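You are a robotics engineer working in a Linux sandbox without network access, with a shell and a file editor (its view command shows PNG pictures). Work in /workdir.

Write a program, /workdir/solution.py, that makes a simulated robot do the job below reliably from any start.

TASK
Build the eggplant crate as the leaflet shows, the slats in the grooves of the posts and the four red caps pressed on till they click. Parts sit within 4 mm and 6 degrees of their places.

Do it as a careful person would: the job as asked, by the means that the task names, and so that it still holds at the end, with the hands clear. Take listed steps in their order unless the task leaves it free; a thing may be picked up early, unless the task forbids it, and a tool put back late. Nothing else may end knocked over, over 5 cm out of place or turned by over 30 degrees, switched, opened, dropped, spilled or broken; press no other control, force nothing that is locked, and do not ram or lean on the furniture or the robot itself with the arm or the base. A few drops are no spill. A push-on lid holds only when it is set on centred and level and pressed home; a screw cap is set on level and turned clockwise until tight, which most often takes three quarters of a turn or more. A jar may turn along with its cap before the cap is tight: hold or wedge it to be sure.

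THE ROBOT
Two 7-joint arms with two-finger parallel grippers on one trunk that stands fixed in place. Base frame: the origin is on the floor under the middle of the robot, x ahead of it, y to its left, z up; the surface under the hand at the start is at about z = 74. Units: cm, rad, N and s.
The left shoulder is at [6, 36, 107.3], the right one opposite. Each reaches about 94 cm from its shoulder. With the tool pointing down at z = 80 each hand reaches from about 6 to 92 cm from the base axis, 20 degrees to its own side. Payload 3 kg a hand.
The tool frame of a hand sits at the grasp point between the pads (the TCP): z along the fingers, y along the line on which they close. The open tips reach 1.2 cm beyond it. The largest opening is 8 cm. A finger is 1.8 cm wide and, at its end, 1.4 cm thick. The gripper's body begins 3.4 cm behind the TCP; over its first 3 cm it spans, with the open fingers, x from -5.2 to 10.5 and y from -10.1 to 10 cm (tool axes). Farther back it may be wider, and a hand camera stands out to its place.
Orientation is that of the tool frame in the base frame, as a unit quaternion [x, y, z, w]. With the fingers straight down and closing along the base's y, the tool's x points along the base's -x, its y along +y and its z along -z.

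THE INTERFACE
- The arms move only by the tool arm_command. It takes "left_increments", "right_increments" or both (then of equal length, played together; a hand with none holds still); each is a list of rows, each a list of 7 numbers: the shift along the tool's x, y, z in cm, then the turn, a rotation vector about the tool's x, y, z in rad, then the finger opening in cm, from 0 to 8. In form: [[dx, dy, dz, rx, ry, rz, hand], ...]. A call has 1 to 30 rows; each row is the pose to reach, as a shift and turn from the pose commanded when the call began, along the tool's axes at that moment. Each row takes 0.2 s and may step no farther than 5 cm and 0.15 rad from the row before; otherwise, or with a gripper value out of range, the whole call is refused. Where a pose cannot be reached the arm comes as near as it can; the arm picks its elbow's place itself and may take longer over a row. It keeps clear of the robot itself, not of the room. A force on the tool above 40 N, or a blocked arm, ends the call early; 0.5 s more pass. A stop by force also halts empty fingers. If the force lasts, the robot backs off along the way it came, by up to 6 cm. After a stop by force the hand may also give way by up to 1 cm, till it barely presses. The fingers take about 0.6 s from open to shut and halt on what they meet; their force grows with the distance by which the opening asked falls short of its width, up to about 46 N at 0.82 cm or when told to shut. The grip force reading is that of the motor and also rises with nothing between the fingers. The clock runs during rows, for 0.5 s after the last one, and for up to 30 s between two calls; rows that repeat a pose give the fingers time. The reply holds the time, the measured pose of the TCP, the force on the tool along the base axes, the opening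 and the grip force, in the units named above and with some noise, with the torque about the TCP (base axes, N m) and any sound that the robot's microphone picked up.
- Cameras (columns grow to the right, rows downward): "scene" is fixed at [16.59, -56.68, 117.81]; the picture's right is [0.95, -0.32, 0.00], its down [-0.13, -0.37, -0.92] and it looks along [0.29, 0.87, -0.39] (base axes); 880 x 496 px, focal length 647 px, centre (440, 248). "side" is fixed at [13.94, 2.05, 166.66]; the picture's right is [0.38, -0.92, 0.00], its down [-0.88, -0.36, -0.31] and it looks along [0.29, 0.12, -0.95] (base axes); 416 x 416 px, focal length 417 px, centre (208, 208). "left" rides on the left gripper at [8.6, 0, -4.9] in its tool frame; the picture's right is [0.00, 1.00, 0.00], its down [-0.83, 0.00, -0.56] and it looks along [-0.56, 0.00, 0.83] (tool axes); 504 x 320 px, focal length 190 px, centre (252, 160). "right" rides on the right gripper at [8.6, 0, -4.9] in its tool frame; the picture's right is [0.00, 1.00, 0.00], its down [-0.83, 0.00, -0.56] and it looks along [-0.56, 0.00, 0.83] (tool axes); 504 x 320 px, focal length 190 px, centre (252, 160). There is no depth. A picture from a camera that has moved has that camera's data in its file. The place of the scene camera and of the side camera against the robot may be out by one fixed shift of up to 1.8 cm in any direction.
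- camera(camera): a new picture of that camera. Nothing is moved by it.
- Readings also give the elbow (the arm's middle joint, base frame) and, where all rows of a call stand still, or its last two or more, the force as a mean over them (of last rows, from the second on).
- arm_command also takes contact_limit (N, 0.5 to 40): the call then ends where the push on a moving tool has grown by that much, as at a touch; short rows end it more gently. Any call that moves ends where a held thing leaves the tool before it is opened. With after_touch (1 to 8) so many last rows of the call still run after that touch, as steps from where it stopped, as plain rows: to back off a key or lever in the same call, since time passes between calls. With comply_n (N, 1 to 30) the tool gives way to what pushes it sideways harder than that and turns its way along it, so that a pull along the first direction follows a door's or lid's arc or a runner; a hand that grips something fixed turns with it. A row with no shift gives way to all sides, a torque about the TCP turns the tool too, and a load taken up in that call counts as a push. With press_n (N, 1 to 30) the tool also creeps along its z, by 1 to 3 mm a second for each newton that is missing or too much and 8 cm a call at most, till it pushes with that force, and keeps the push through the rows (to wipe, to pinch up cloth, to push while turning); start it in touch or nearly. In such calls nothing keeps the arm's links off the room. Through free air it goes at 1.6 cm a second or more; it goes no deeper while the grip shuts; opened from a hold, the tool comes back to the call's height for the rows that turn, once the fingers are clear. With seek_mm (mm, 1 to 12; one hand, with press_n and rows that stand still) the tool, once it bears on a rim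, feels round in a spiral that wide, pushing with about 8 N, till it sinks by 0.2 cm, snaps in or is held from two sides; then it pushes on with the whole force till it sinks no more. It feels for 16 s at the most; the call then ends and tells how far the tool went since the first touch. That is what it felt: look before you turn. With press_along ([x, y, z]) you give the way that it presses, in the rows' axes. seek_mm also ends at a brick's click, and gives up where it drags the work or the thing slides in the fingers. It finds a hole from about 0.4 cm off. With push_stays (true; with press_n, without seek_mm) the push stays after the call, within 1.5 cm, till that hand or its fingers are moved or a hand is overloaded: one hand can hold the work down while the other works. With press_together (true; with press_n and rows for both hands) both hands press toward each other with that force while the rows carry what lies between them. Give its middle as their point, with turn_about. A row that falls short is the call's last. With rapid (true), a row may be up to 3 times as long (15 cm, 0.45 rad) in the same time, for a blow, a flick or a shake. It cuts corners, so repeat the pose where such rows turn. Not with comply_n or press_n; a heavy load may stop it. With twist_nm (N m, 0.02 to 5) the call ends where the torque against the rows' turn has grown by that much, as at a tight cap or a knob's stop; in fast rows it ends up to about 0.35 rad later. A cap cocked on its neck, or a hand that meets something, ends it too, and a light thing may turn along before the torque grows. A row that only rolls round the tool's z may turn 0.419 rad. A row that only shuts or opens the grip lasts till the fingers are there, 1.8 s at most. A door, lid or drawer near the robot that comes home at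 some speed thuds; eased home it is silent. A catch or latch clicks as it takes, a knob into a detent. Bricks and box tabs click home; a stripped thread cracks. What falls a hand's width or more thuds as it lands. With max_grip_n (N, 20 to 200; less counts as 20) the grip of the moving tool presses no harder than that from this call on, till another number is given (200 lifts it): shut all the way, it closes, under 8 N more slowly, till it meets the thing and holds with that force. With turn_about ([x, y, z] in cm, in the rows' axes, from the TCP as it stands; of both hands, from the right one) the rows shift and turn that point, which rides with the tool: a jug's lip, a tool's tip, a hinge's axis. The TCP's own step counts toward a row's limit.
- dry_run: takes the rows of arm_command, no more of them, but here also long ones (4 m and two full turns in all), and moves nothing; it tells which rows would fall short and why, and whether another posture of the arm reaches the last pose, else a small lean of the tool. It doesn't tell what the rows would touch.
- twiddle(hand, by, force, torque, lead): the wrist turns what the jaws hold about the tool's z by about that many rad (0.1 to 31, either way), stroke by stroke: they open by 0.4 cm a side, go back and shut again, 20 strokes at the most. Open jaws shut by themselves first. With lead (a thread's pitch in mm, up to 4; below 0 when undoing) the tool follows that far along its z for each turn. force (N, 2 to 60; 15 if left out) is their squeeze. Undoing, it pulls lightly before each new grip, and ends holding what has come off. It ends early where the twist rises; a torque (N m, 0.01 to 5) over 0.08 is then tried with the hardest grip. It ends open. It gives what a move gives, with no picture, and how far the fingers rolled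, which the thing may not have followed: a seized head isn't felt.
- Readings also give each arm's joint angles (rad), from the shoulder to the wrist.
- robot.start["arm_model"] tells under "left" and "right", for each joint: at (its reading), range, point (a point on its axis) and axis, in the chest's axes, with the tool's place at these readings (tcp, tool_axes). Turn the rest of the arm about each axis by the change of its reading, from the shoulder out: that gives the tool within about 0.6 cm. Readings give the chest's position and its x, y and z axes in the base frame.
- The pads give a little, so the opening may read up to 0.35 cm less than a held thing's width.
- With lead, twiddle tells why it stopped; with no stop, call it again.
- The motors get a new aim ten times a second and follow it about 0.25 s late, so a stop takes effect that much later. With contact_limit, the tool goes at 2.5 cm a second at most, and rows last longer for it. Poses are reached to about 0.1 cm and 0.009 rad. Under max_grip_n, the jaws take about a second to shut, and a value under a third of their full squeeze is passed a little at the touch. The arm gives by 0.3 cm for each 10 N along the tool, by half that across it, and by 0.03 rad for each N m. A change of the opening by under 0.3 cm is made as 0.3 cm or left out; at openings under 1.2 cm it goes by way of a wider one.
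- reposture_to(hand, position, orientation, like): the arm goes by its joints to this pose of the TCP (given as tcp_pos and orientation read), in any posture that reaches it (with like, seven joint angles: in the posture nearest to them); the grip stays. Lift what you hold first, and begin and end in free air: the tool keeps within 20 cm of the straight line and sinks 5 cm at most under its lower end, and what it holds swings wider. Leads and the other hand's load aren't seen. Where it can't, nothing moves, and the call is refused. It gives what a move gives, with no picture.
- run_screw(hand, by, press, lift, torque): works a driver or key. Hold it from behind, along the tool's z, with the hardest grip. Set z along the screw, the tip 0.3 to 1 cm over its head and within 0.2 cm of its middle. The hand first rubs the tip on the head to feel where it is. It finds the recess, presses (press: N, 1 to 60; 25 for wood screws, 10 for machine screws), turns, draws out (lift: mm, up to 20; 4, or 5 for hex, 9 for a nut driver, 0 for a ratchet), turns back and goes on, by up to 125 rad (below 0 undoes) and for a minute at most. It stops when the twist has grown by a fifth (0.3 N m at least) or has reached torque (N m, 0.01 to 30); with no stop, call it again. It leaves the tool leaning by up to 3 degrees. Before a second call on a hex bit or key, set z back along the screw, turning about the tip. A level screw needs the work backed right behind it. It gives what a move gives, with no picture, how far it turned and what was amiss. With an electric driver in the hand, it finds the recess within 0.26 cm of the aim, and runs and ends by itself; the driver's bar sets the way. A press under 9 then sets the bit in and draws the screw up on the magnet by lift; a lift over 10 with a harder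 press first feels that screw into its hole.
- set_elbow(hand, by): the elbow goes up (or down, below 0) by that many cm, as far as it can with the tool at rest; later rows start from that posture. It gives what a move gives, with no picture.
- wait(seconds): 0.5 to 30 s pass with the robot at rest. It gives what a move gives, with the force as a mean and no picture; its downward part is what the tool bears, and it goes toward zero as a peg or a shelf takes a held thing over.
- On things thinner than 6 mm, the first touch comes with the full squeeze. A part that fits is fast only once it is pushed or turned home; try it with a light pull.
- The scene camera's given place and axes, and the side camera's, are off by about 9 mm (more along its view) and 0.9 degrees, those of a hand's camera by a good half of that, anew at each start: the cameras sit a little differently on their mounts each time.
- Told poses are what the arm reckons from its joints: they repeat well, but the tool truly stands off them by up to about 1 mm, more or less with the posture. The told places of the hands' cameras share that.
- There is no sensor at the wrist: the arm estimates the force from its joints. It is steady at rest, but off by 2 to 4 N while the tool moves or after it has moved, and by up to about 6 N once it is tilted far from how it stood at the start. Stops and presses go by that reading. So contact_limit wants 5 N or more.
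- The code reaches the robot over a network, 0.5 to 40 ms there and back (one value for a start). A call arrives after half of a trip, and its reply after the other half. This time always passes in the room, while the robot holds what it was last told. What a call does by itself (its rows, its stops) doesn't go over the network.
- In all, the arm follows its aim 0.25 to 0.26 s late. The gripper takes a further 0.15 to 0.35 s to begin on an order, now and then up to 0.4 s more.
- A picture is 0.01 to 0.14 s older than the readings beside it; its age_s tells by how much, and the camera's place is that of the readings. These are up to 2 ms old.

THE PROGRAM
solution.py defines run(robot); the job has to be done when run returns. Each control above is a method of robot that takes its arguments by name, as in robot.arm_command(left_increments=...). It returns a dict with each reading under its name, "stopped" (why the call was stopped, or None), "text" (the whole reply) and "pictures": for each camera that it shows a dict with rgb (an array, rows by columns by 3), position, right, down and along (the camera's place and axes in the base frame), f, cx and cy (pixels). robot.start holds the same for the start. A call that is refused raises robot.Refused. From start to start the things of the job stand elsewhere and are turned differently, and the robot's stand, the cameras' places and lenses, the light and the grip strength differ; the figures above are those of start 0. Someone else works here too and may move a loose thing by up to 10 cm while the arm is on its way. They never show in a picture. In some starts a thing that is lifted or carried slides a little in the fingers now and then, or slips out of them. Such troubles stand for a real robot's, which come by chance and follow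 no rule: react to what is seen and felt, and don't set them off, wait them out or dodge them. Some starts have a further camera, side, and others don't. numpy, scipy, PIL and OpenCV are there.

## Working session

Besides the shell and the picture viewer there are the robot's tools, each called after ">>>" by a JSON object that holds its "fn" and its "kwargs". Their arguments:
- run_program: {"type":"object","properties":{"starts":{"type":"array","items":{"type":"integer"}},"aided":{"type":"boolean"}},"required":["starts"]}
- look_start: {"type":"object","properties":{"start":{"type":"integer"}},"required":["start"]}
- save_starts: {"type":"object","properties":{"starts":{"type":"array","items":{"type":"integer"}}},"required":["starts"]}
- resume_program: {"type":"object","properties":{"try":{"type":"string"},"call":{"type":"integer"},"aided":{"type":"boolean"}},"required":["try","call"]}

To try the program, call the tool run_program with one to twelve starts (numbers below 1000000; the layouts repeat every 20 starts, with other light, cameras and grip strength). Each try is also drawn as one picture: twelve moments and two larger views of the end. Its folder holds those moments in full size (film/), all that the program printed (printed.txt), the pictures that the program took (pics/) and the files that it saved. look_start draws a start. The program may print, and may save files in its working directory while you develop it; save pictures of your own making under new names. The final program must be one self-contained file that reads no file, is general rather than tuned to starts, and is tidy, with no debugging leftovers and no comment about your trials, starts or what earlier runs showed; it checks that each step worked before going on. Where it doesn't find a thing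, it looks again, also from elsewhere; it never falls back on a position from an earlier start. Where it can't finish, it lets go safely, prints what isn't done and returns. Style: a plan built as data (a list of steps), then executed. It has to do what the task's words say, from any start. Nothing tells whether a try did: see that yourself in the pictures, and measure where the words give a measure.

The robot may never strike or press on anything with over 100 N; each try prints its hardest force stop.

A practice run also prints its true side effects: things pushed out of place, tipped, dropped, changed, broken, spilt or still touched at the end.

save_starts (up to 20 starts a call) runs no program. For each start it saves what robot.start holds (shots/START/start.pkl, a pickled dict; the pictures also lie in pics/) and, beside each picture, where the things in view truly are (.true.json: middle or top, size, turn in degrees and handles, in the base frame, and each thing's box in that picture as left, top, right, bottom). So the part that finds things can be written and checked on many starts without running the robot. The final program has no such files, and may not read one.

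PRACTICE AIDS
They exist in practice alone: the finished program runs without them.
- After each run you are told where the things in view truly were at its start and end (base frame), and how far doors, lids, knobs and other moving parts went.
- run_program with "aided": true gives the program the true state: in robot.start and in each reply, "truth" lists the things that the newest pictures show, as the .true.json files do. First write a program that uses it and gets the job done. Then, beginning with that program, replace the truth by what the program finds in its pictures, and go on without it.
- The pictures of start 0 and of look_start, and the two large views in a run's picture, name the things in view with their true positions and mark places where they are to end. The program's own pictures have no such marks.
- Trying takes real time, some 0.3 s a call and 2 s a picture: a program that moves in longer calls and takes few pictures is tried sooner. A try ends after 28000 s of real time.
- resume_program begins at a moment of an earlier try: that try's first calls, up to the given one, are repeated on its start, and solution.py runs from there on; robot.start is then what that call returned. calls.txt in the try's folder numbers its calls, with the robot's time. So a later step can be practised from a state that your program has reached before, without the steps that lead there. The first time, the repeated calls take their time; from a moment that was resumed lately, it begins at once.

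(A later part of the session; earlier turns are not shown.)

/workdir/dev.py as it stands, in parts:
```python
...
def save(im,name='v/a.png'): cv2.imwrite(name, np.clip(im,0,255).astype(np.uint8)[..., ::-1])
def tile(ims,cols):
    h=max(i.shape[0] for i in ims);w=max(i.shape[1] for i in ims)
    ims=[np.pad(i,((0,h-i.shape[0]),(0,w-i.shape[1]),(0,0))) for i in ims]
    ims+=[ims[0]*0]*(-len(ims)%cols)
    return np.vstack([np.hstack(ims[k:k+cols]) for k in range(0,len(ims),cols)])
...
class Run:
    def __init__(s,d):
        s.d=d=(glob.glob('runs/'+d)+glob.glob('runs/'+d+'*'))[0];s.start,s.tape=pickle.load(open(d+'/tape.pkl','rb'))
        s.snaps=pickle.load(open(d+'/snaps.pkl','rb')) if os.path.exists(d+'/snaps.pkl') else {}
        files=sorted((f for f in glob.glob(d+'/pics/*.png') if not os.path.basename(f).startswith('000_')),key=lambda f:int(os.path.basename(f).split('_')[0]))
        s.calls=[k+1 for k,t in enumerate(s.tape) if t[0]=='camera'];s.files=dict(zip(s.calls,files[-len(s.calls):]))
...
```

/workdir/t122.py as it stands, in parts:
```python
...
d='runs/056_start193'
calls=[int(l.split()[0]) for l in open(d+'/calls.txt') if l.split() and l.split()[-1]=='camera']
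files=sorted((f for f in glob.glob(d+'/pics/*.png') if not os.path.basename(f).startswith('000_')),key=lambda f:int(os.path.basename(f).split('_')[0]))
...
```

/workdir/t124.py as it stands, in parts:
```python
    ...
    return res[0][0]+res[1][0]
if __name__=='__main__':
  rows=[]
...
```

>>> {"fn": "run_program", "kwargs": {"starts": [194,195,196,197,198,199,200,201,202,203,204,205]}}

```text
start 194: the program ran to its end; ended at 898 s after 431 calls; force stops 0; side effects: none; picture: runs/062_start194/film.png
truly, at the start (base frame, cm): crate floor middle [63.6, 16.5, 75.6], turned -87.0 degrees; corner post middle [50.8, 23.4, 80.1], turned -91.0 degrees; corner post middle [50.8, 18.0, 80.1], turned -1.0 degrees; corner post middle [50.7, 12.6, 80.1], turned -91.0 degrees; corner post middle [50.6, 7.2, 80.1], turned 179.0 degrees; long slat middle [58.3, 41.3, 77.0], turned 1.0 degrees; short slat middle [60.8, -4.3, 77.0], turned 19.0 degrees; long slat middle [58.3, 37.9, 77.0], turned 1.0 degrees; short slat middle [61.9, -7.5, 77.0], turned 19.0 degrees; long slat middle [58.4, 34.5, 77.0], turned 1.0 degrees; short slat middle [63.0, -10.7, 77.0], turned 19.0 degrees; long slat middle [58.5, 31.1, 77.0], turned 1.0 degrees; short slat middle [64.1, -13.9, 77.0], turned 19.0 degrees; divider middle [65.2, -17.1, 78.9], turned 19.0 degrees; corner cap middle [43.9, 32.6, 74.8], turned 151.0 degrees; corner cap middle [41.7, 24.3, 75.1], turned -118.0 degrees
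truly, at the end (base frame, cm): crate floor middle [63.6, 16.4, 75.6], turned -87.0 degrees; corner post middle [56.9, 25.6, 80.0], turned -87.0 degrees; corner post middle [57.9, 6.6, 80.0], turned 3.0 degrees; corner post middle [69.3, 26.2, 80.0], turned -177.0 degrees; corner post middle [70.3, 7.2, 80.0], turned 93.0 degrees; long slat middle [69.8, 16.8, 78.0], turned -87.0 degrees; short slat middle [64.0, 6.9, 78.0], turned 3.0 degrees; long slat middle [57.4, 16.1, 78.0], turned -87.0 degrees; short slat middle [63.1, 25.9, 78.0], turned -177.0 degrees; long slat middle [57.4, 16.1, 82.4], turned -87.0 degrees; short slat middle [64.1, 6.9, 82.4], turned 3.0 degrees; long slat middle [69.8, 16.8, 82.4], turned -87.0 degrees; short slat middle [63.1, 25.9, 82.4], turned -177.0 degrees; divider middle [63.6, 16.5, 79.9], turned -177.0 degrees; corner cap middle [69.3, 26.2, 85.6], turned -178.0 degrees; corner cap middle [56.9, 25.6, 85.6], turned -87.0 degrees

start 195: the program ran to its end; ended at 1100 s after 518 calls; force stops 0; side effects: none; picture: runs/062_start195/film.png
truly, at the start (base frame, cm): crate floor middle [62.0, 24.8, 75.6], turned -86.0 degrees; corner post middle [46.5, 33.8, 80.1], turned -90.0 degrees; corner post middle [46.5, 28.4, 80.1], turned 0.0 degrees; corner post middle [46.5, 23.0, 80.1], turned -90.0 degrees; corner post middle [46.5, 17.6, 80.1], turned -180.0 degrees; long slat middle [56.0, 51.5, 77.0], turned 1.0 degrees; short slat middle [55.9, 4.7, 77.0], turned -3.0 degrees; long slat middle [56.1, 48.1, 77.0], turned 1.0 degrees; short slat middle [55.7, 1.3, 77.0], turned -3.0 degrees; long slat middle [56.1, 44.7, 77.0], turned 1.0 degrees; short slat middle [55.5, -2.1, 77.0], turned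 -3.0 degrees; long slat middle [56.2, 41.3, 77.0], turned 1.0 degrees; short slat middle [55.3, -5.5, 77.0], turned -3.0 degrees; divider middle [55.1, -8.9, 78.9], turned -3.0 degrees; corner cap middle [41.3, 47.7, 74.8], turned -45.0 degrees; corner cap middle [54.7, 58.2, 74.8], turned 5.0 degrees
truly, at the end (base frame, cm): crate floor middle [62.0, 24.7, 75.6], turned -86.0 degrees; corner post middle [55.2, 33.7, 80.0], turned -86.0 degrees; corner post middle [56.5, 14.8, 80.0], turned 4.0 degrees; corner post middle [67.6, 34.7, 80.0], turned -176.0 degrees; corner post middle [68.9, 15.6, 80.0], turned 94.0 degrees; long slat middle [68.2, 25.1, 78.0], turned -86.0 degrees; short slat middle [62.7, 15.2, 78.0], turned 4.0 degrees; long slat middle [55.8, 24.2, 78.0], turned -86.0 degrees; short slat middle [61.3, 34.1, 78.0], turned 4.0 degrees; long slat middle [68.2, 25.1, 82.4], turned -86.0 degrees; short slat middle [62.7, 15.1, 82.4], turned 4.0 degrees; long slat middle [55.8, 24.2, 82.4], turned -86.0 degrees; short slat middle [61.4, 34.1, 82.4], turned 4.0 degrees; divider middle [61.9, 24.7, 79.9], turned 4.0 degrees; corner cap middle [67.6, 34.7, 85.6], turned 94.0 degrees; corner cap middle [55.2, 33.7, 85.6], turned 3.0 degrees
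Mishap: the cap slipped out of the fingers

start 196: the program ran to its end; ended at 909 s after 433 calls; force stops 0; side effects: none; picture: runs/062_start196/film.png
truly, at the start (base frame, cm): crate floor middle [63.3, 18.9, 75.6], turned -89.0 degrees; corner post middle [51.5, 28.8, 80.1], turned -90.0 degrees; corner post middle [51.5, 23.4, 80.1], turned 0.0 degrees; corner post middle [51.5, 18.0, 80.1], turned -90.0 degrees; corner post middle [51.5, 12.6, 80.1], turned -180.0 degrees; long slat middle [64.5, 50.6, 77.0], turned 16.0 degrees; short slat middle [57.6, 1.2, 77.0], turned 34.0 degrees; long slat middle [65.5, 47.4, 77.0], turned 16.0 degrees; short slat middle [59.5, -1.6, 77.0], turned 34.0 degrees; long slat middle [66.4, 44.1, 77.0], turned 16.0 degrees; short slat middle [61.3, -4.4, 77.0], turned 34.0 degrees; long slat middle [67.4, 40.8, 77.0], turned 16.0 degrees; short slat middle [63.2, -7.3, 77.0], turned 34.0 degrees; divider middle [65.1, -10.1, 78.9], turned 34.0 degrees; corner cap middle [50.2, 46.6, 74.8], turned 43.0 degrees; corner cap middle [45.1, 6.9, 74.8], turned 51.0 degrees
truly, at the end (base frame, cm): crate floor middle [63.4, 19.0, 75.6], turned -89.0 degrees; corner post middle [57.1, 28.4, 80.0], turned -89.0 degrees; corner post middle [57.4, 9.4, 80.0], turned 1.0 degrees; corner post middle [69.5, 28.6, 80.0], turned -179.0 degrees; corner post middle [69.8, 9.6, 80.0], turned 91.0 degrees; long slat middle [57.3, 18.9, 82.4], turned -89.0 degrees; short slat middle [63.7, 9.6, 78.0], turned 1.0 degrees; long slat middle [69.6, 19.2, 82.4], turned -89.0 degrees; short slat middle [63.3, 28.6, 78.0], turned 1.0 degrees; long slat middle [57.3, 19.0, 78.0], turned -89.0 degrees; short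 slat middle [63.7, 9.6, 82.4], turned 1.0 degrees; long slat middle [69.7, 19.2, 78.0], turned -89.0 degrees; short slat middle [63.3, 28.6, 82.4], turned 1.0 degrees; divider middle [63.5, 19.1, 79.9], turned 1.0 degrees; corner cap middle [57.4, 9.4, 85.6], turned 91.0 degrees; corner cap middle [57.1, 28.4, 85.6], turned 90.0 degrees

start 197: the program ran to its end; ended at 1015 s after 503 calls; force stops 0; side effects: none; picture: runs/062_start197/film.png
truly, at the start (base frame, cm): crate floor middle [58.9, 15.5, 75.6], turned -92.0 degrees; corner post middle [46.5, 23.8, 80.1], turned -90.0 degrees; corner post middle [46.5, 18.4, 80.1], turned 0.0 degrees; corner post middle [46.5, 13.0, 80.1], turned -90.0 degrees; corner post middle [46.5, 7.6, 80.1], turned -180.0 degrees; long slat middle [55.8, 44.3, 77.0], turned 3.0 degrees; short slat middle [58.7, -0.8, 77.0], turned -10.0 degrees; long slat middle [55.9, 40.9, 77.0], turned 3.0 degrees; short slat middle [58.1, -4.2, 77.0], turned -10.0 degrees; long slat middle [56.1, 37.5, 77.0], turned 3.0 degrees; short slat middle [57.5, -7.5, 77.0], turned -10.0 degrees; long slat middle [56.3, 34.1, 77.0], turned 3.0 degrees; short slat middle [56.9, -10.9, 77.0], turned -10.0 degrees; divider middle [56.3, -14.2, 78.9], turned -10.0 degrees; corner cap middle [38.8, 31.4, 74.8], turned 159.0 degrees; corner cap middle [39.6, 43.1, 74.8], turned 138.0 degrees
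truly, at the end (base frame, cm): crate floor middle [59.1, 15.5, 75.6], turned -92.0 degrees; corner post middle [64.9, 5.7, 80.0], turned 87.0 degrees; corner post middle [52.5, 6.2, 80.0], turned -3.0 degrees; corner post middle [53.3, 25.2, 80.0], turned -93.0 degrees; corner post middle [65.7, 24.7, 80.0], turned 178.0 degrees; long slat middle [65.3, 15.2, 82.4], turned -92.0 degrees; short slat middle [59.5, 25.0, 78.0], turned -2.0 degrees; long slat middle [52.8, 15.7, 82.4], turned -92.0 degrees; short slat middle [58.7, 6.0, 78.0], turned -2.0 degrees; long slat middle [65.4, 15.2, 78.0], turned -92.0 degrees; short slat middle [59.4, 24.9, 82.4], turned -2.0 degrees; long slat middle [52.9, 15.6, 78.0], turned -92.0 degrees; short slat middle [58.7, 5.9, 82.4], turned -2.0 degrees; divider middle [59.0, 15.5, 79.9], turned -2.0 degrees; corner cap middle [65.7, 24.7, 85.6], turned 178.0 degrees; corner cap middle [52.5, 6.2, 85.6], turned 177.0 degrees
Mishap: the cap slipped out of the fingers

start 198: the program ran to its end; ended at 909 s after 431 calls; force stops 0; side effects: none; picture: runs/062_start198/film.png
truly, at the start (base frame, cm): crate floor middle [66.0, 19.1, 75.6], turned -94.0 degrees; corner post middle [52.6, 29.1, 80.1], turned -96.0 degrees; corner post middle [52.1, 23.7, 80.1], turned -6.0 degrees; corner post middle [51.5, 18.3, 80.1], turned -96.0 degrees; corner post middle [51.0, 13.0, 80.1], turned 174.0 degrees; long slat middle [60.2, 50.7, 77.0], turned -6.0 degrees; short slat middle [50.5, 1.7, 77.0], turned 27.0 degrees; long slat middle [59.9, 47.3, 77.0], turned -6.0 degrees; short slat middle [52.1, -1.3, 77.0], turned 27.0 degrees; long slat middle [59.5, 44.0, 77.0], turned -6.0 degrees; short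 slat middle [53.6, -4.4, 77.0], turned 27.0 degrees; long slat middle [59.2, 40.6, 77.0], turned -6.0 degrees; short slat middle [55.1, -7.4, 77.0], turned 27.0 degrees; divider middle [56.6, -10.4, 78.9], turned 27.0 degrees; corner cap middle [46.2, 31.2, 75.2], turned -60.0 degrees; corner cap middle [44.7, 22.6, 75.2], turned -28.0 degrees
truly, at the end (base frame, cm): crate floor middle [66.0, 19.1, 75.6], turned -93.0 degrees; corner post middle [71.7, 9.2, 80.0], turned 87.0 degrees; corner post middle [59.3, 10.0, 80.0], turned -4.0 degrees; corner post middle [60.4, 28.9, 80.0], turned -93.0 degrees; corner post middle [72.8, 28.2, 80.0], turned 176.0 degrees; long slat middle [72.2, 18.7, 82.4], turned -93.0 degrees; short slat middle [66.5, 28.6, 78.0], turned -3.0 degrees; long slat middle [59.8, 19.4, 82.4], turned -93.0 degrees; short slat middle [65.4, 9.5, 78.0], turned -3.0 degrees; long slat middle [59.8, 19.4, 78.0], turned -93.0 degrees; short slat middle [66.5, 28.6, 82.4], turned -4.0 degrees; long slat middle [72.2, 18.7, 78.0], turned -93.0 degrees; short slat middle [65.4, 9.6, 82.4], turned -3.0 degrees; divider middle [66.0, 19.1, 79.9], turned -3.0 degrees; corner cap middle [59.3, 10.0, 85.6], turned -93.0 degrees; corner cap middle [72.8, 28.2, 85.6], turned -3.0 degrees

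start 199: the program ran to its end; ended at 1019 s after 388 calls; force stops 0; side effects: none; picture: runs/062_start199/film.png
truly, at the start (base frame, cm): crate floor middle [59.5, 15.0, 75.6], turned -88.0 degrees; corner post middle [46.5, 23.8, 80.1], turned -90.0 degrees; corner post middle [46.5, 18.4, 80.1], turned 0.0 degrees; corner post middle [46.5, 13.0, 80.1], turned -90.0 degrees; corner post middle [46.5, 7.6, 80.1], turned -180.0 degrees; long slat middle [53.2, 41.9, 77.0], turned -5.0 degrees; short slat middle [54.0, -4.8, 77.0], turned 0.0 degrees; long slat middle [52.9, 38.5, 77.0], turned -5.0 degrees; short slat middle [53.9, -8.2, 77.0], turned 0.0 degrees; long slat middle [52.6, 35.1, 77.0], turned -5.0 degrees; short slat middle [53.9, -11.6, 77.0], turned 0.0 degrees; long slat middle [52.3, 31.7, 77.0], turned -5.0 degrees; short slat middle [53.9, -15.0, 77.0], turned 0.0 degrees; divider middle [53.9, -18.4, 78.9], turned 0.0 degrees; corner cap middle [39.3, 28.8, 74.8], turned 166.0 degrees; corner cap middle [42.1, -4.7, 74.8], turned 127.0 degrees
truly, at the end (base frame, cm): crate floor middle [59.9, 15.0, 75.6], turned -92.0 degrees; corner post middle [49.7, 23.4, 80.1], turned -99.0 degrees; corner post middle [48.9, 18.1, 80.1], turned -9.0 degrees; corner post middle [48.0, 12.8, 80.1], turned -99.0 degrees; corner post middle [47.0, 7.6, 80.1], turned -8.0 degrees; long slat middle [53.2, 41.9, 77.0], turned -5.0 degrees; short slat middle [54.0, -4.8, 77.0], turned 0.0 degrees; long slat middle [52.9, 38.5, 77.0], turned -5.0 degrees; short slat middle [53.9, -8.2, 77.0], turned 0.0 degrees; long slat middle [52.6, 35.1, 77.0], turned -5.0 degrees; short slat middle [53.9, -11.6, 77.0], turned 0.0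 degrees; long slat middle [52.3, 31.7, 77.0], turned -5.0 degrees; short slat middle [53.9, -15.0, 77.0], turned 0.0 degrees; divider middle [53.9, -18.4, 78.9], turned 0.0 degrees; corner cap middle [39.3, 29.1, 74.8], turned 170.0 degrees; corner cap middle [42.1, -4.7, 74.8], turned 127.0 degrees
Mishap: the post does not go in
Mishap: the post does not go in
Mishap: the post does not go in
Mishap: the post does not go in
Mishap: the post does not go in
Mishap: the post does not go in
Mishap: the post does not go in
Mishap: there is no place to put the post
Mishap: there is no place to put the post
Mishap: there is no place to put the post
Not done: post, post, post, post, long slat, long slat, short slat, short slat, long slat, long slat, short slat, short slat, divider, cap, cap, cap, cap

start 200: the program ran to its end; ended at 879 s after 419 calls; force stops 0; side effects: none; picture: runs/062_start200/film.png
truly, at the start (base frame, cm): crate floor middle [54.3, 16.7, 75.6], turned -86.0 degrees; corner post middle [36.4, 22.7, 80.1], turned -92.0 degrees; corner post middle [36.2, 17.3, 80.1], turned -2.0 degrees; corner post middle [36.1, 11.9, 80.1], turned -92.0 degrees; corner post middle [35.9, 6.5, 80.1], turned 178.0 degrees; long slat middle [45.6, 43.5, 77.0], turned -13.0 degrees; short slat middle [39.7, -1.2, 77.0], turned -5.0 degrees; long slat middle [44.8, 40.2, 77.0], turned -13.0 degrees; short slat middle [39.4, -4.6, 77.0], turned -5.0 degrees; long slat middle [44.0, 36.9, 77.0], turned -13.0 degrees; short slat middle [39.1, -8.0, 77.0], turned -5.0 degrees; long slat middle [43.3, 33.6, 77.0], turned -13.0 degrees; short slat middle [38.8, -11.3, 77.0], turned -5.0 degrees; divider middle [38.5, -14.7, 78.9], turned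 -5.0 degrees; corner cap middle [29.8, 19.1, 75.2], turned -141.0 degrees; corner cap middle [29.8, 34.9, 74.8], turned -82.0 degrees
truly, at the end (base frame, cm): crate floor middle [54.3, 16.8, 75.6], turned -86.0 degrees; corner post middle [61.2, 7.7, 80.0], turned 94.0 degrees; corner post middle [48.8, 6.9, 80.0], turned 4.0 degrees; corner post middle [47.5, 25.9, 80.0], turned -86.0 degrees; corner post middle [59.9, 26.7, 80.0], turned -176.0 degrees; long slat middle [60.5, 17.2, 82.4], turned -86.0 degrees; short slat middle [53.8, 26.3, 78.0], turned 4.0 degrees; long slat middle [48.2, 16.4, 82.4], turned -86.0 degrees; short slat middle [55.0, 7.3, 78.0], turned 4.0 degrees; long slat middle [60.6, 17.1, 78.0], turned -86.0 degrees; short slat middle [53.7, 26.3, 82.4], turned 4.0 degrees; long slat middle [48.2, 16.4, 78.0], turned -86.0 degrees; short slat middle [55.1, 7.3, 82.4], turned 4.0 degrees; divider middle [54.5, 16.8, 79.9], turned 4.0 degrees; corner cap middle [47.5, 25.9, 85.6], turned -86.0 degrees; corner cap middle [48.8, 6.9, 85.6], turned -87.0 degrees

start 201: the program ran to its end; ended at 3954 s after 2071 calls; force stops 0; side effects: none; picture: runs/062_start201/film.png
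truly, at the start (base frame, cm): crate floor middle [51.1, 14.4, 75.6], turned -89.0 degrees; corner post middle [38.2, 23.8, 80.1], turned -96.0 degrees; corner post middle [37.6, 18.4, 80.1], turned -6.0 degrees; corner post middle [37.1, 13.0, 80.1], turned -96.0 degrees; corner post middle [36.5, 7.7, 80.1], turned 174.0 degrees; long slat middle [47.9, 45.3, 77.0], turned 11.0 degrees; short slat middle [46.8, -1.6, 77.0], turned -4.0 degrees; long slat middle [48.5, 41.9, 77.0], turned 11.0 degrees; short slat middle [46.5, -5.0, 77.0], turned -4.0 degrees; long slat middle [49.2, 38.6, 77.0], turned 11.0 degrees; short slat middle [46.3, -8.3, 77.0], turned -4.0 degrees; long slat middle [49.8, 35.3, 77.0], turned 11.0 degrees; short slat middle [46.0, -11.7, 77.0], turned -4.0 degrees; divider middle [45.8, -15.1, 78.9], turned -4.0 degrees; corner cap middle [33.7, 32.8, 74.8], turned 101.0 degrees; corner cap middle [29.5, 19.9, 75.2], turned -40.0 degrees
truly, at the end (base frame, cm): crate floor middle [50.8, 13.9, 75.6], turned -90.0 degrees; corner post middle [57.1, 23.4, 80.0], turned 180.0 degrees; corner post middle [57.0, 4.4, 80.0], turned 90.0 degrees; corner post middle [44.2, 4.5, 80.1], turned 0.0 degrees; corner post middle [44.3, 23.4, 80.1], turned -90.0 degrees; long slat middle [44.0, 13.9, 82.5], turned -90.0 degrees; short slat middle [50.8, 4.4, 78.0], turned 180.0 degrees; long slat middle [57.1, 13.8, 82.4], turned -90.0 degrees; short slat middle [50.9, 23.4, 78.0], turned 0.0 degrees; long slat middle [44.4, 13.9, 78.1], turned -90.0 degrees; short slat middle [50.8, 23.4, 82.4], turned 180.0 degrees; long slat middle [57.0, 13.9, 78.0], turned -90.0 degrees; short slat middle [50.8, 4.4, 82.4], turned 0.0 degrees; divider middle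 [50.8, 13.9, 84.8], turned 180.0 degrees; corner cap middle [33.7, 32.8, 74.8], turned 101.0 degrees; corner cap middle [29.6, 19.6, 75.1], turned -40.0 degrees
Mishap: the post does not go in
Mishap: the post does not go in
Mishap: the post does not go in
Mishap: the post does not go in
Mishap: the short slat does not go in
Mishap: the long slat does not go in
Mishap: the long slat does not go in
Mishap: the long slat does not go in
Mishap: the short slat does not sit right
Mishap: the divider does not go in
Mishap: the divider does not go in
Mishap: the divider does not go in
Mishap: the divider does not go in
Mishap: the divider does not go in
Mishap: the divider does not go in
Mishap: the divider does not go in
Mishap: the divider does not go in
Mishap: the divider does not go in
Mishap: the divider does not go in
Not done: divider, cap, cap, cap, cap

start 202: the program ran to its end; ended at 1028 s after 507 calls; force stops 0; side effects: none; picture: runs/062_start202/film.png
truly, at the start (base frame, cm): crate floor middle [56.0, 22.1, 75.6], turned -88.0 degrees; corner post middle [41.9, 29.2, 80.1], turned -91.0 degrees; corner post middle [41.8, 23.8, 80.1], turned -1.0 degrees; corner post middle [41.8, 18.4, 80.1], turned -91.0 degrees; corner post middle [41.7, 13.0, 80.1], turned 179.0 degrees; long slat middle [53.8, 50.9, 77.0], turned -4.0 degrees; short slat middle [49.1, 6.7, 77.0], turned 4.0 degrees; long slat middle [53.5, 47.5, 77.0], turned -4.0 degrees; short slat middle [49.3, 3.3, 77.0], turned 4.0 degrees; long slat middle [53.3, 44.1, 77.0], turned -4.0 degrees; short slat middle [49.6, -0.1, 77.0], turned 4.0 degrees; long slat middle [53.1, 40.7, 77.0], turned -4.0 degrees; short slat middle [49.8, -3.5, 77.0], turned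 4.0 degrees; divider middle [50.0, -6.9, 78.9], turned 4.0 degrees; corner cap middle [34.3, 7.7, 74.8], turned -97.0 degrees; corner cap middle [36.2, 2.4, 74.8], turned 95.0 degrees
truly, at the end (base frame, cm): crate floor middle [56.1, 21.9, 75.6], turned -88.0 degrees; corner post middle [49.7, 31.2, 80.0], turned -88.0 degrees; corner post middle [62.7, 12.6, 80.0], turned 92.0 degrees; corner post middle [50.3, 12.2, 80.0], turned 2.0 degrees; corner post middle [62.0, 31.6, 80.0], turned -178.0 degrees; long slat middle [50.0, 21.6, 82.4], turned -88.0 degrees; short slat middle [56.6, 12.4, 78.0], turned 2.0 degrees; long slat middle [62.4, 22.0, 82.4], turned -88.0 degrees; short slat middle [55.9, 31.4, 78.0], turned 2.0 degrees; long slat middle [62.4, 22.0, 78.0], turned -88.0 degrees; short slat middle [56.5, 12.4, 82.4], turned 2.0 degrees; long slat middle [50.0, 21.6, 78.0], turned -88.0 degrees; short slat middle [55.9, 31.4, 82.4], turned 2.0 degrees; divider middle [56.2, 21.9, 79.9], turned 2.0 degrees; corner cap middle [62.0, 31.6, 85.6], turned -88.0 degrees; corner cap middle [50.3, 12.2, 85.6], turned 93.0 degrees
Mishap: the long slat slipped out of the fingers

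start 203: the program ran to its end; ended at 1864 s after 946 calls; force stops 0; side effects: none; picture: runs/062_start203/film.png
truly, at the start (base frame, cm): crate floor middle [58.2, 21.5, 75.6], turned -87.0 degrees; corner post middle [42.0, 29.8, 80.1], turned -79.0 degrees; corner post middle [43.0, 24.5, 80.1], turned 11.0 degrees; corner post middle [44.0, 19.2, 80.1], turned -79.0 degrees; corner post middle [44.9, 13.9, 80.1], turned -169.0 degrees; long slat middle [49.4, 50.7, 77.0], turned 23.0 degrees; short slat middle [49.4, 4.4, 77.0], turned 9.0 degrees; long slat middle [50.7, 47.6, 77.0], turned 23.0 degrees; short slat middle [50.0, 1.1, 77.0], turned 9.0 degrees; long slat middle [52.1, 44.5, 77.0], turned 23.0 degrees; short slat middle [50.5, -2.3, 77.0], turned 9.0 degrees; long slat middle [53.4, 41.4, 77.0], turned 23.0 degrees; short slat middle [51.1, -5.7, 77.0], turned 9.0 degrees; divider middle [51.6, -9.0, 78.9], turned 9.0 degrees; corner cap middle [36.3, 39.9, 74.8], turned 145.0 degrees; corner cap middle [39.1, -2.5, 74.8], turned -55.0 degrees
truly, at the end (base frame, cm): crate floor middle [58.2, 21.5, 75.6], turned -87.0 degrees; corner post middle [64.9, 12.4, 80.0], turned 93.0 degrees; corner post middle [52.5, 11.8, 80.0], turned 3.0 degrees; corner post middle [51.6, 30.8, 80.0], turned -87.0 degrees; corner post middle [64.0, 31.4, 80.0], turned -177.0 degrees; long slat middle [49.7, 46.8, 77.0], turned 22.0 degrees; short slat middle [57.8, 31.1, 78.0], turned 3.0 degrees; long slat middle [50.9, 44.0, 77.0], turned 23.0 degrees; short slat middle [58.7, 12.1, 78.0], turned 3.0 degrees; long slat middle [64.4, 21.8, 78.0], turned -87.0 degrees; short slat middle [50.5, -2.3, 77.0], turned 9.0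 degrees; long slat middle [52.0, 21.3, 78.0], turned -87.0 degrees; short slat middle [51.1, -5.7, 77.0], turned 9.0 degrees; divider middle [51.6, -9.0, 78.9], turned 9.0 degrees; corner cap middle [36.3, 39.9, 74.8], turned 145.0 degrees; corner cap middle [39.1, -2.5, 74.8], turned -55.0 degrees
Mishap: the long slat slipped out of the fingers
Mishap: no long slat can be brought to its place
Mishap: no long slat can be brought to its place
Mishap: no long slat can be brought to its place
Mishap: no long slat can be brought to its place
Mishap: no long slat can be brought to its place
Mishap: no long slat can be brought to its place
Mishap: no long slat can be brought to its place
Mishap: no long slat can be brought to its place
Mishap: no long slat can be brought to its place
Mishap: no long slat can be brought to its place
Not done: long slat, long slat, short slat, short slat, divider, cap, cap, cap, cap

start 204: the program ran to its end; ended at 995 s after 478 calls; force stops 1, the hardest at 40 N; side effects: none; picture: runs/062_start204/film.png
truly, at the start (base frame, cm): crate floor middle [51.0, 14.3, 75.6], turned -92.0 degrees; corner post middle [36.9, 22.4, 80.1], turned -88.0 degrees; corner post middle [37.1, 17.0, 80.1], turned 2.0 degrees; corner post middle [37.2, 11.6, 80.1], turned -88.0 degrees; corner post middle [37.4, 6.2, 80.1], turned -178.0 degrees; long slat middle [53.8, 41.7, 77.0], turned -16.0 degrees; short slat middle [54.2, -4.8, 77.0], turned -6.0 degrees; long slat middle [52.8, 38.5, 77.0], turned -16.0 degrees; short slat middle [53.8, -8.2, 77.0], turned -6.0 degrees; long slat middle [51.9, 35.2, 77.0], turned -16.0 degrees; short slat middle [53.5, -11.6, 77.0], turned -6.0 degrees; long slat middle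 [50.9, 31.9, 77.0], turned -16.0 degrees; short slat middle [53.1, -14.9, 77.0], turned -6.0 degrees; divider middle [52.7, -18.3, 78.9], turned -6.0 degrees; corner cap middle [36.4, 43.7, 74.8], turned 88.0 degrees; corner cap middle [37.1, 36.9, 74.8], turned -112.0 degrees
truly, at the end (base frame, cm): crate floor middle [51.3, 14.5, 75.6], turned -92.0 degrees; corner post middle [57.2, 4.7, 80.0], turned 88.0 degrees; corner post middle [44.8, 5.3, 80.0], turned -2.0 degrees; corner post middle [45.5, 24.2, 80.0], turned -92.0 degrees; corner post middle [57.9, 23.8, 80.0], turned 178.0 degrees; long slat middle [45.2, 14.8, 78.0], turned -92.0 degrees; short slat middle [51.7, 24.0, 78.0], turned -2.0 degrees; long slat middle [57.6, 14.2, 82.4], turned -92.0 degrees; short slat middle [51.1, 5.0, 78.0], turned -2.0 degrees; long slat middle [45.2, 14.8, 82.4], turned -92.0 degrees; short slat middle [51.7, 24.0, 82.4], turned -2.0 degrees; long slat middle [57.6, 14.2, 78.0], turned -92.0 degrees; short slat middle [51.1, 5.0, 82.4], turned -2.0 degrees; divider middle [51.4, 14.5, 79.9], turned -2.0 degrees; corner cap middle [57.2, 4.7, 85.6], turned 88.0 degrees; corner cap middle [44.8, 5.3, 85.6], turned -92.0 degrees

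start 205: the program ran to its end; ended at 1115 s after 525 calls; force stops 0; side effects: none; picture: runs/062_start205/film.png
truly, at the start (base frame, cm): crate floor middle [53.1, 20.0, 75.6], turned -88.0 degrees; corner post middle [40.2, 28.4, 80.1], turned -90.0 degrees; corner post middle [40.2, 23.0, 80.1], turned 0.0 degrees; corner post middle [40.3, 17.6, 80.1], turned -90.0 degrees; corner post middle [40.3, 12.2, 80.1], turned -180.0 degrees; long slat middle [51.1, 50.0, 77.0], turned 8.0 degrees; short slat middle [54.3, 4.7, 77.0], turned 1.0 degrees; long slat middle [51.6, 46.6, 77.0], turned 8.0 degrees; short slat middle [54.4, 1.3, 77.0], turned 1.0 degrees; long slat middle [52.0, 43.2, 77.0], turned 8.0 degrees; short slat middle [54.4, -2.1, 77.0], turned 1.0 degrees; long slat middle [52.5, 39.9, 77.0], turned 8.0 degrees; short slat middle [54.5, -5.5, 77.0], turned 1.0 degrees; divider middle [54.5, -8.9, 78.9], turned 1.0 degrees; corner cap middle [32.7, 22.6, 75.2], turned 94.0 degrees; corner cap middle [38.2, 48.7, 74.8], turned -164.0 degrees
truly, at the end (base frame, cm): crate floor middle [53.4, 20.0, 75.6], turned -88.0 degrees; corner post middle [46.8, 29.2, 80.0], turned -88.0 degrees; corner post middle [60.0, 10.7, 80.0], turned 92.0 degrees; corner post middle [47.5, 10.3, 80.0], turned 2.0 degrees; corner post middle [59.2, 29.8, 80.0], turned -178.0 degrees; long slat middle [47.2, 19.7, 82.4], turned -88.0 degrees; short slat middle [53.8, 10.5, 78.0], turned 2.0 degrees; long slat middle [59.6, 20.2, 82.4], turned -88.0 degrees; short slat middle [53.0, 29.5, 78.0], turned 2.0 degrees; long slat middle [59.6, 20.3, 78.0], turned -88.0 degrees; short slat middle [53.1, 29.5, 82.4], turned -177.0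 degrees; long slat middle [47.2, 19.8, 78.0], turned -88.0 degrees; short slat middle [53.8, 10.5, 82.4], turned -178.0 degrees; divider middle [53.4, 20.0, 79.9], turned 2.0 degrees; corner cap middle [47.5, 10.3, 85.6], turned 91.0 degrees; corner cap middle [46.8, 29.2, 85.6], turned -177.0 degrees
Mishap: the short slat slipped out of the fingers
```

```bash
cd /workdir && awk '{print $1,$2,$4}' runs/062_start199/calls.txt | awk '$3=="camera" && $1<110{printf "%s:%d ",$1,$2}'; echo; awk '{print $1,$2,$4}' runs/062_start201/calls.txt | awk '$3=="camera" && $1<110{printf "%s:%d ",$1,$2}'; echo; sed -n '/^def calibrate/,/^def [a-z_]*(/p' parts/c_vision.py | head -24 | cut -c1-190; grep -n "def of_pads" -A10 parts/c_vision.py | cut -c1-190; grep -n "^PADS" -B1 -A3 parts/*.py | cut -c1-190
cat > t126.py <<'EOF'
from dev import *
import glob,os,sys
def load(d):
    calls=[int(l.split()[0]) for l in open(d+'/calls.txt') if l.split() and l.split()[-1]=='camera']
    files=sorted((f for f in glob.glob(d+'/pics/*.png') if not os.path.basename(f).startswith('000_')),key=lambda f:int(os.path.basename(f).split('_')[0]))
    return dict(zip(calls,files[-len(calls):]))
def pic(f):
    p=json.load(open(f[:-4]+'.json'));p['rgb']=np.array(Image.open(f).convert('RGB'));return p
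if __name__=='__main__':
  ims=[]
  for s in (199,201):
    F=load('runs/062_start%d'%s);ks=list(F)
    for k in [ks[2],ks[11]]+[k for k in ks if k>44][:4]:
        im=np.ascontiguousarray(pic(F[k])['rgb']);cv2.putText(im,'%d:%d'%(s,k),(5,20),0,0.7,(255,255,0),2);ims.append(im)
  save(tile(ims,3))
EOF
python t126.py
```

```text
3:4 5:6 8:20 11:25 14:32 17:35 20:40 23:44 26:49 29:52 34:90 37:96 40:100 45:127 53:142 54:143 59:167 60:167 66:179 67:179 72:202 73:202 79:214 80:214 85:237 86:237 98:261 99:261 104:285 105:285 
3:4 5:6 8:20 11:25 14:31 17:35 20:40 23:43 26:48 29:52 34:89 37:95 46:107 51:132 59:148 60:148 65:173 66:173 72:183 73:183 78:206 79:206 85:216 86:216 91:239 92:239 99:254 100:254 105:277 106:277 
def calibrate(views, groups, scenery):
    """Finds how the views' camera sits on its mount, from the groups and from the hand's own pads. Gives how well these then agree."""
    lens, pad_views, tried = views[0].lens, [view.of_pads() for view in views[:4]], []
    for depth in (0, -1, 1, -2, 2):
        lens.error = shift(z=depth)
        for group in groups:
            group.move_to(group.origin)
        fit(views, groups, scenery, (6, 5, 4, 3), lens, 20)
        fit(views + pad_views, groups + [Group([PADS], RIGID)], scenery, (5, 4, 3, 3, 2, 2), lens)
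        merit = support(views, groups[0].things, scenery, creases=True)[0] + 0.3 * support(pad_views, [PADS], [])[0]
        tried.append((merit, lens.error, [group.pivot for group in groups]))
    merit, lens.error, pivots = max(tried, key=lambda result: result[0])
    for group, pivot in zip(groups, pivots):
        group.move_to(pivot)
    fit(views + [view.of_pads() for view in views], groups + [Group([PADS], RIGID)], scenery, (3, 2, 2, 2), lens)
    return merit / 1.3


def ramp(value, low, high):
34:    def of_pads(self):
35-        """The same picture as a view of PADS alone."""
36-        view = copy.copy(self)
37-        view.told, view.slack, view.hands = PADS.pose @ MOUNT, np.eye(4), []
38-        return view
39-
40-    def project(self, points):
41-        q = apply(inv(self.pose), points)
42-        return self.centre + self.focal * q[..., :2] / np.maximum(q[..., 2:], 1e-3)
43-
44-    def shows(self, pixels):
parts/c_vision.py-4-
parts/c_vision.py:5:PADS = Thing('pads', shift(z=1000), pad_shape())
parts/c_vision.py-6-
parts/c_vision.py-7-
parts/c_vision.py-8-class Lens:
```

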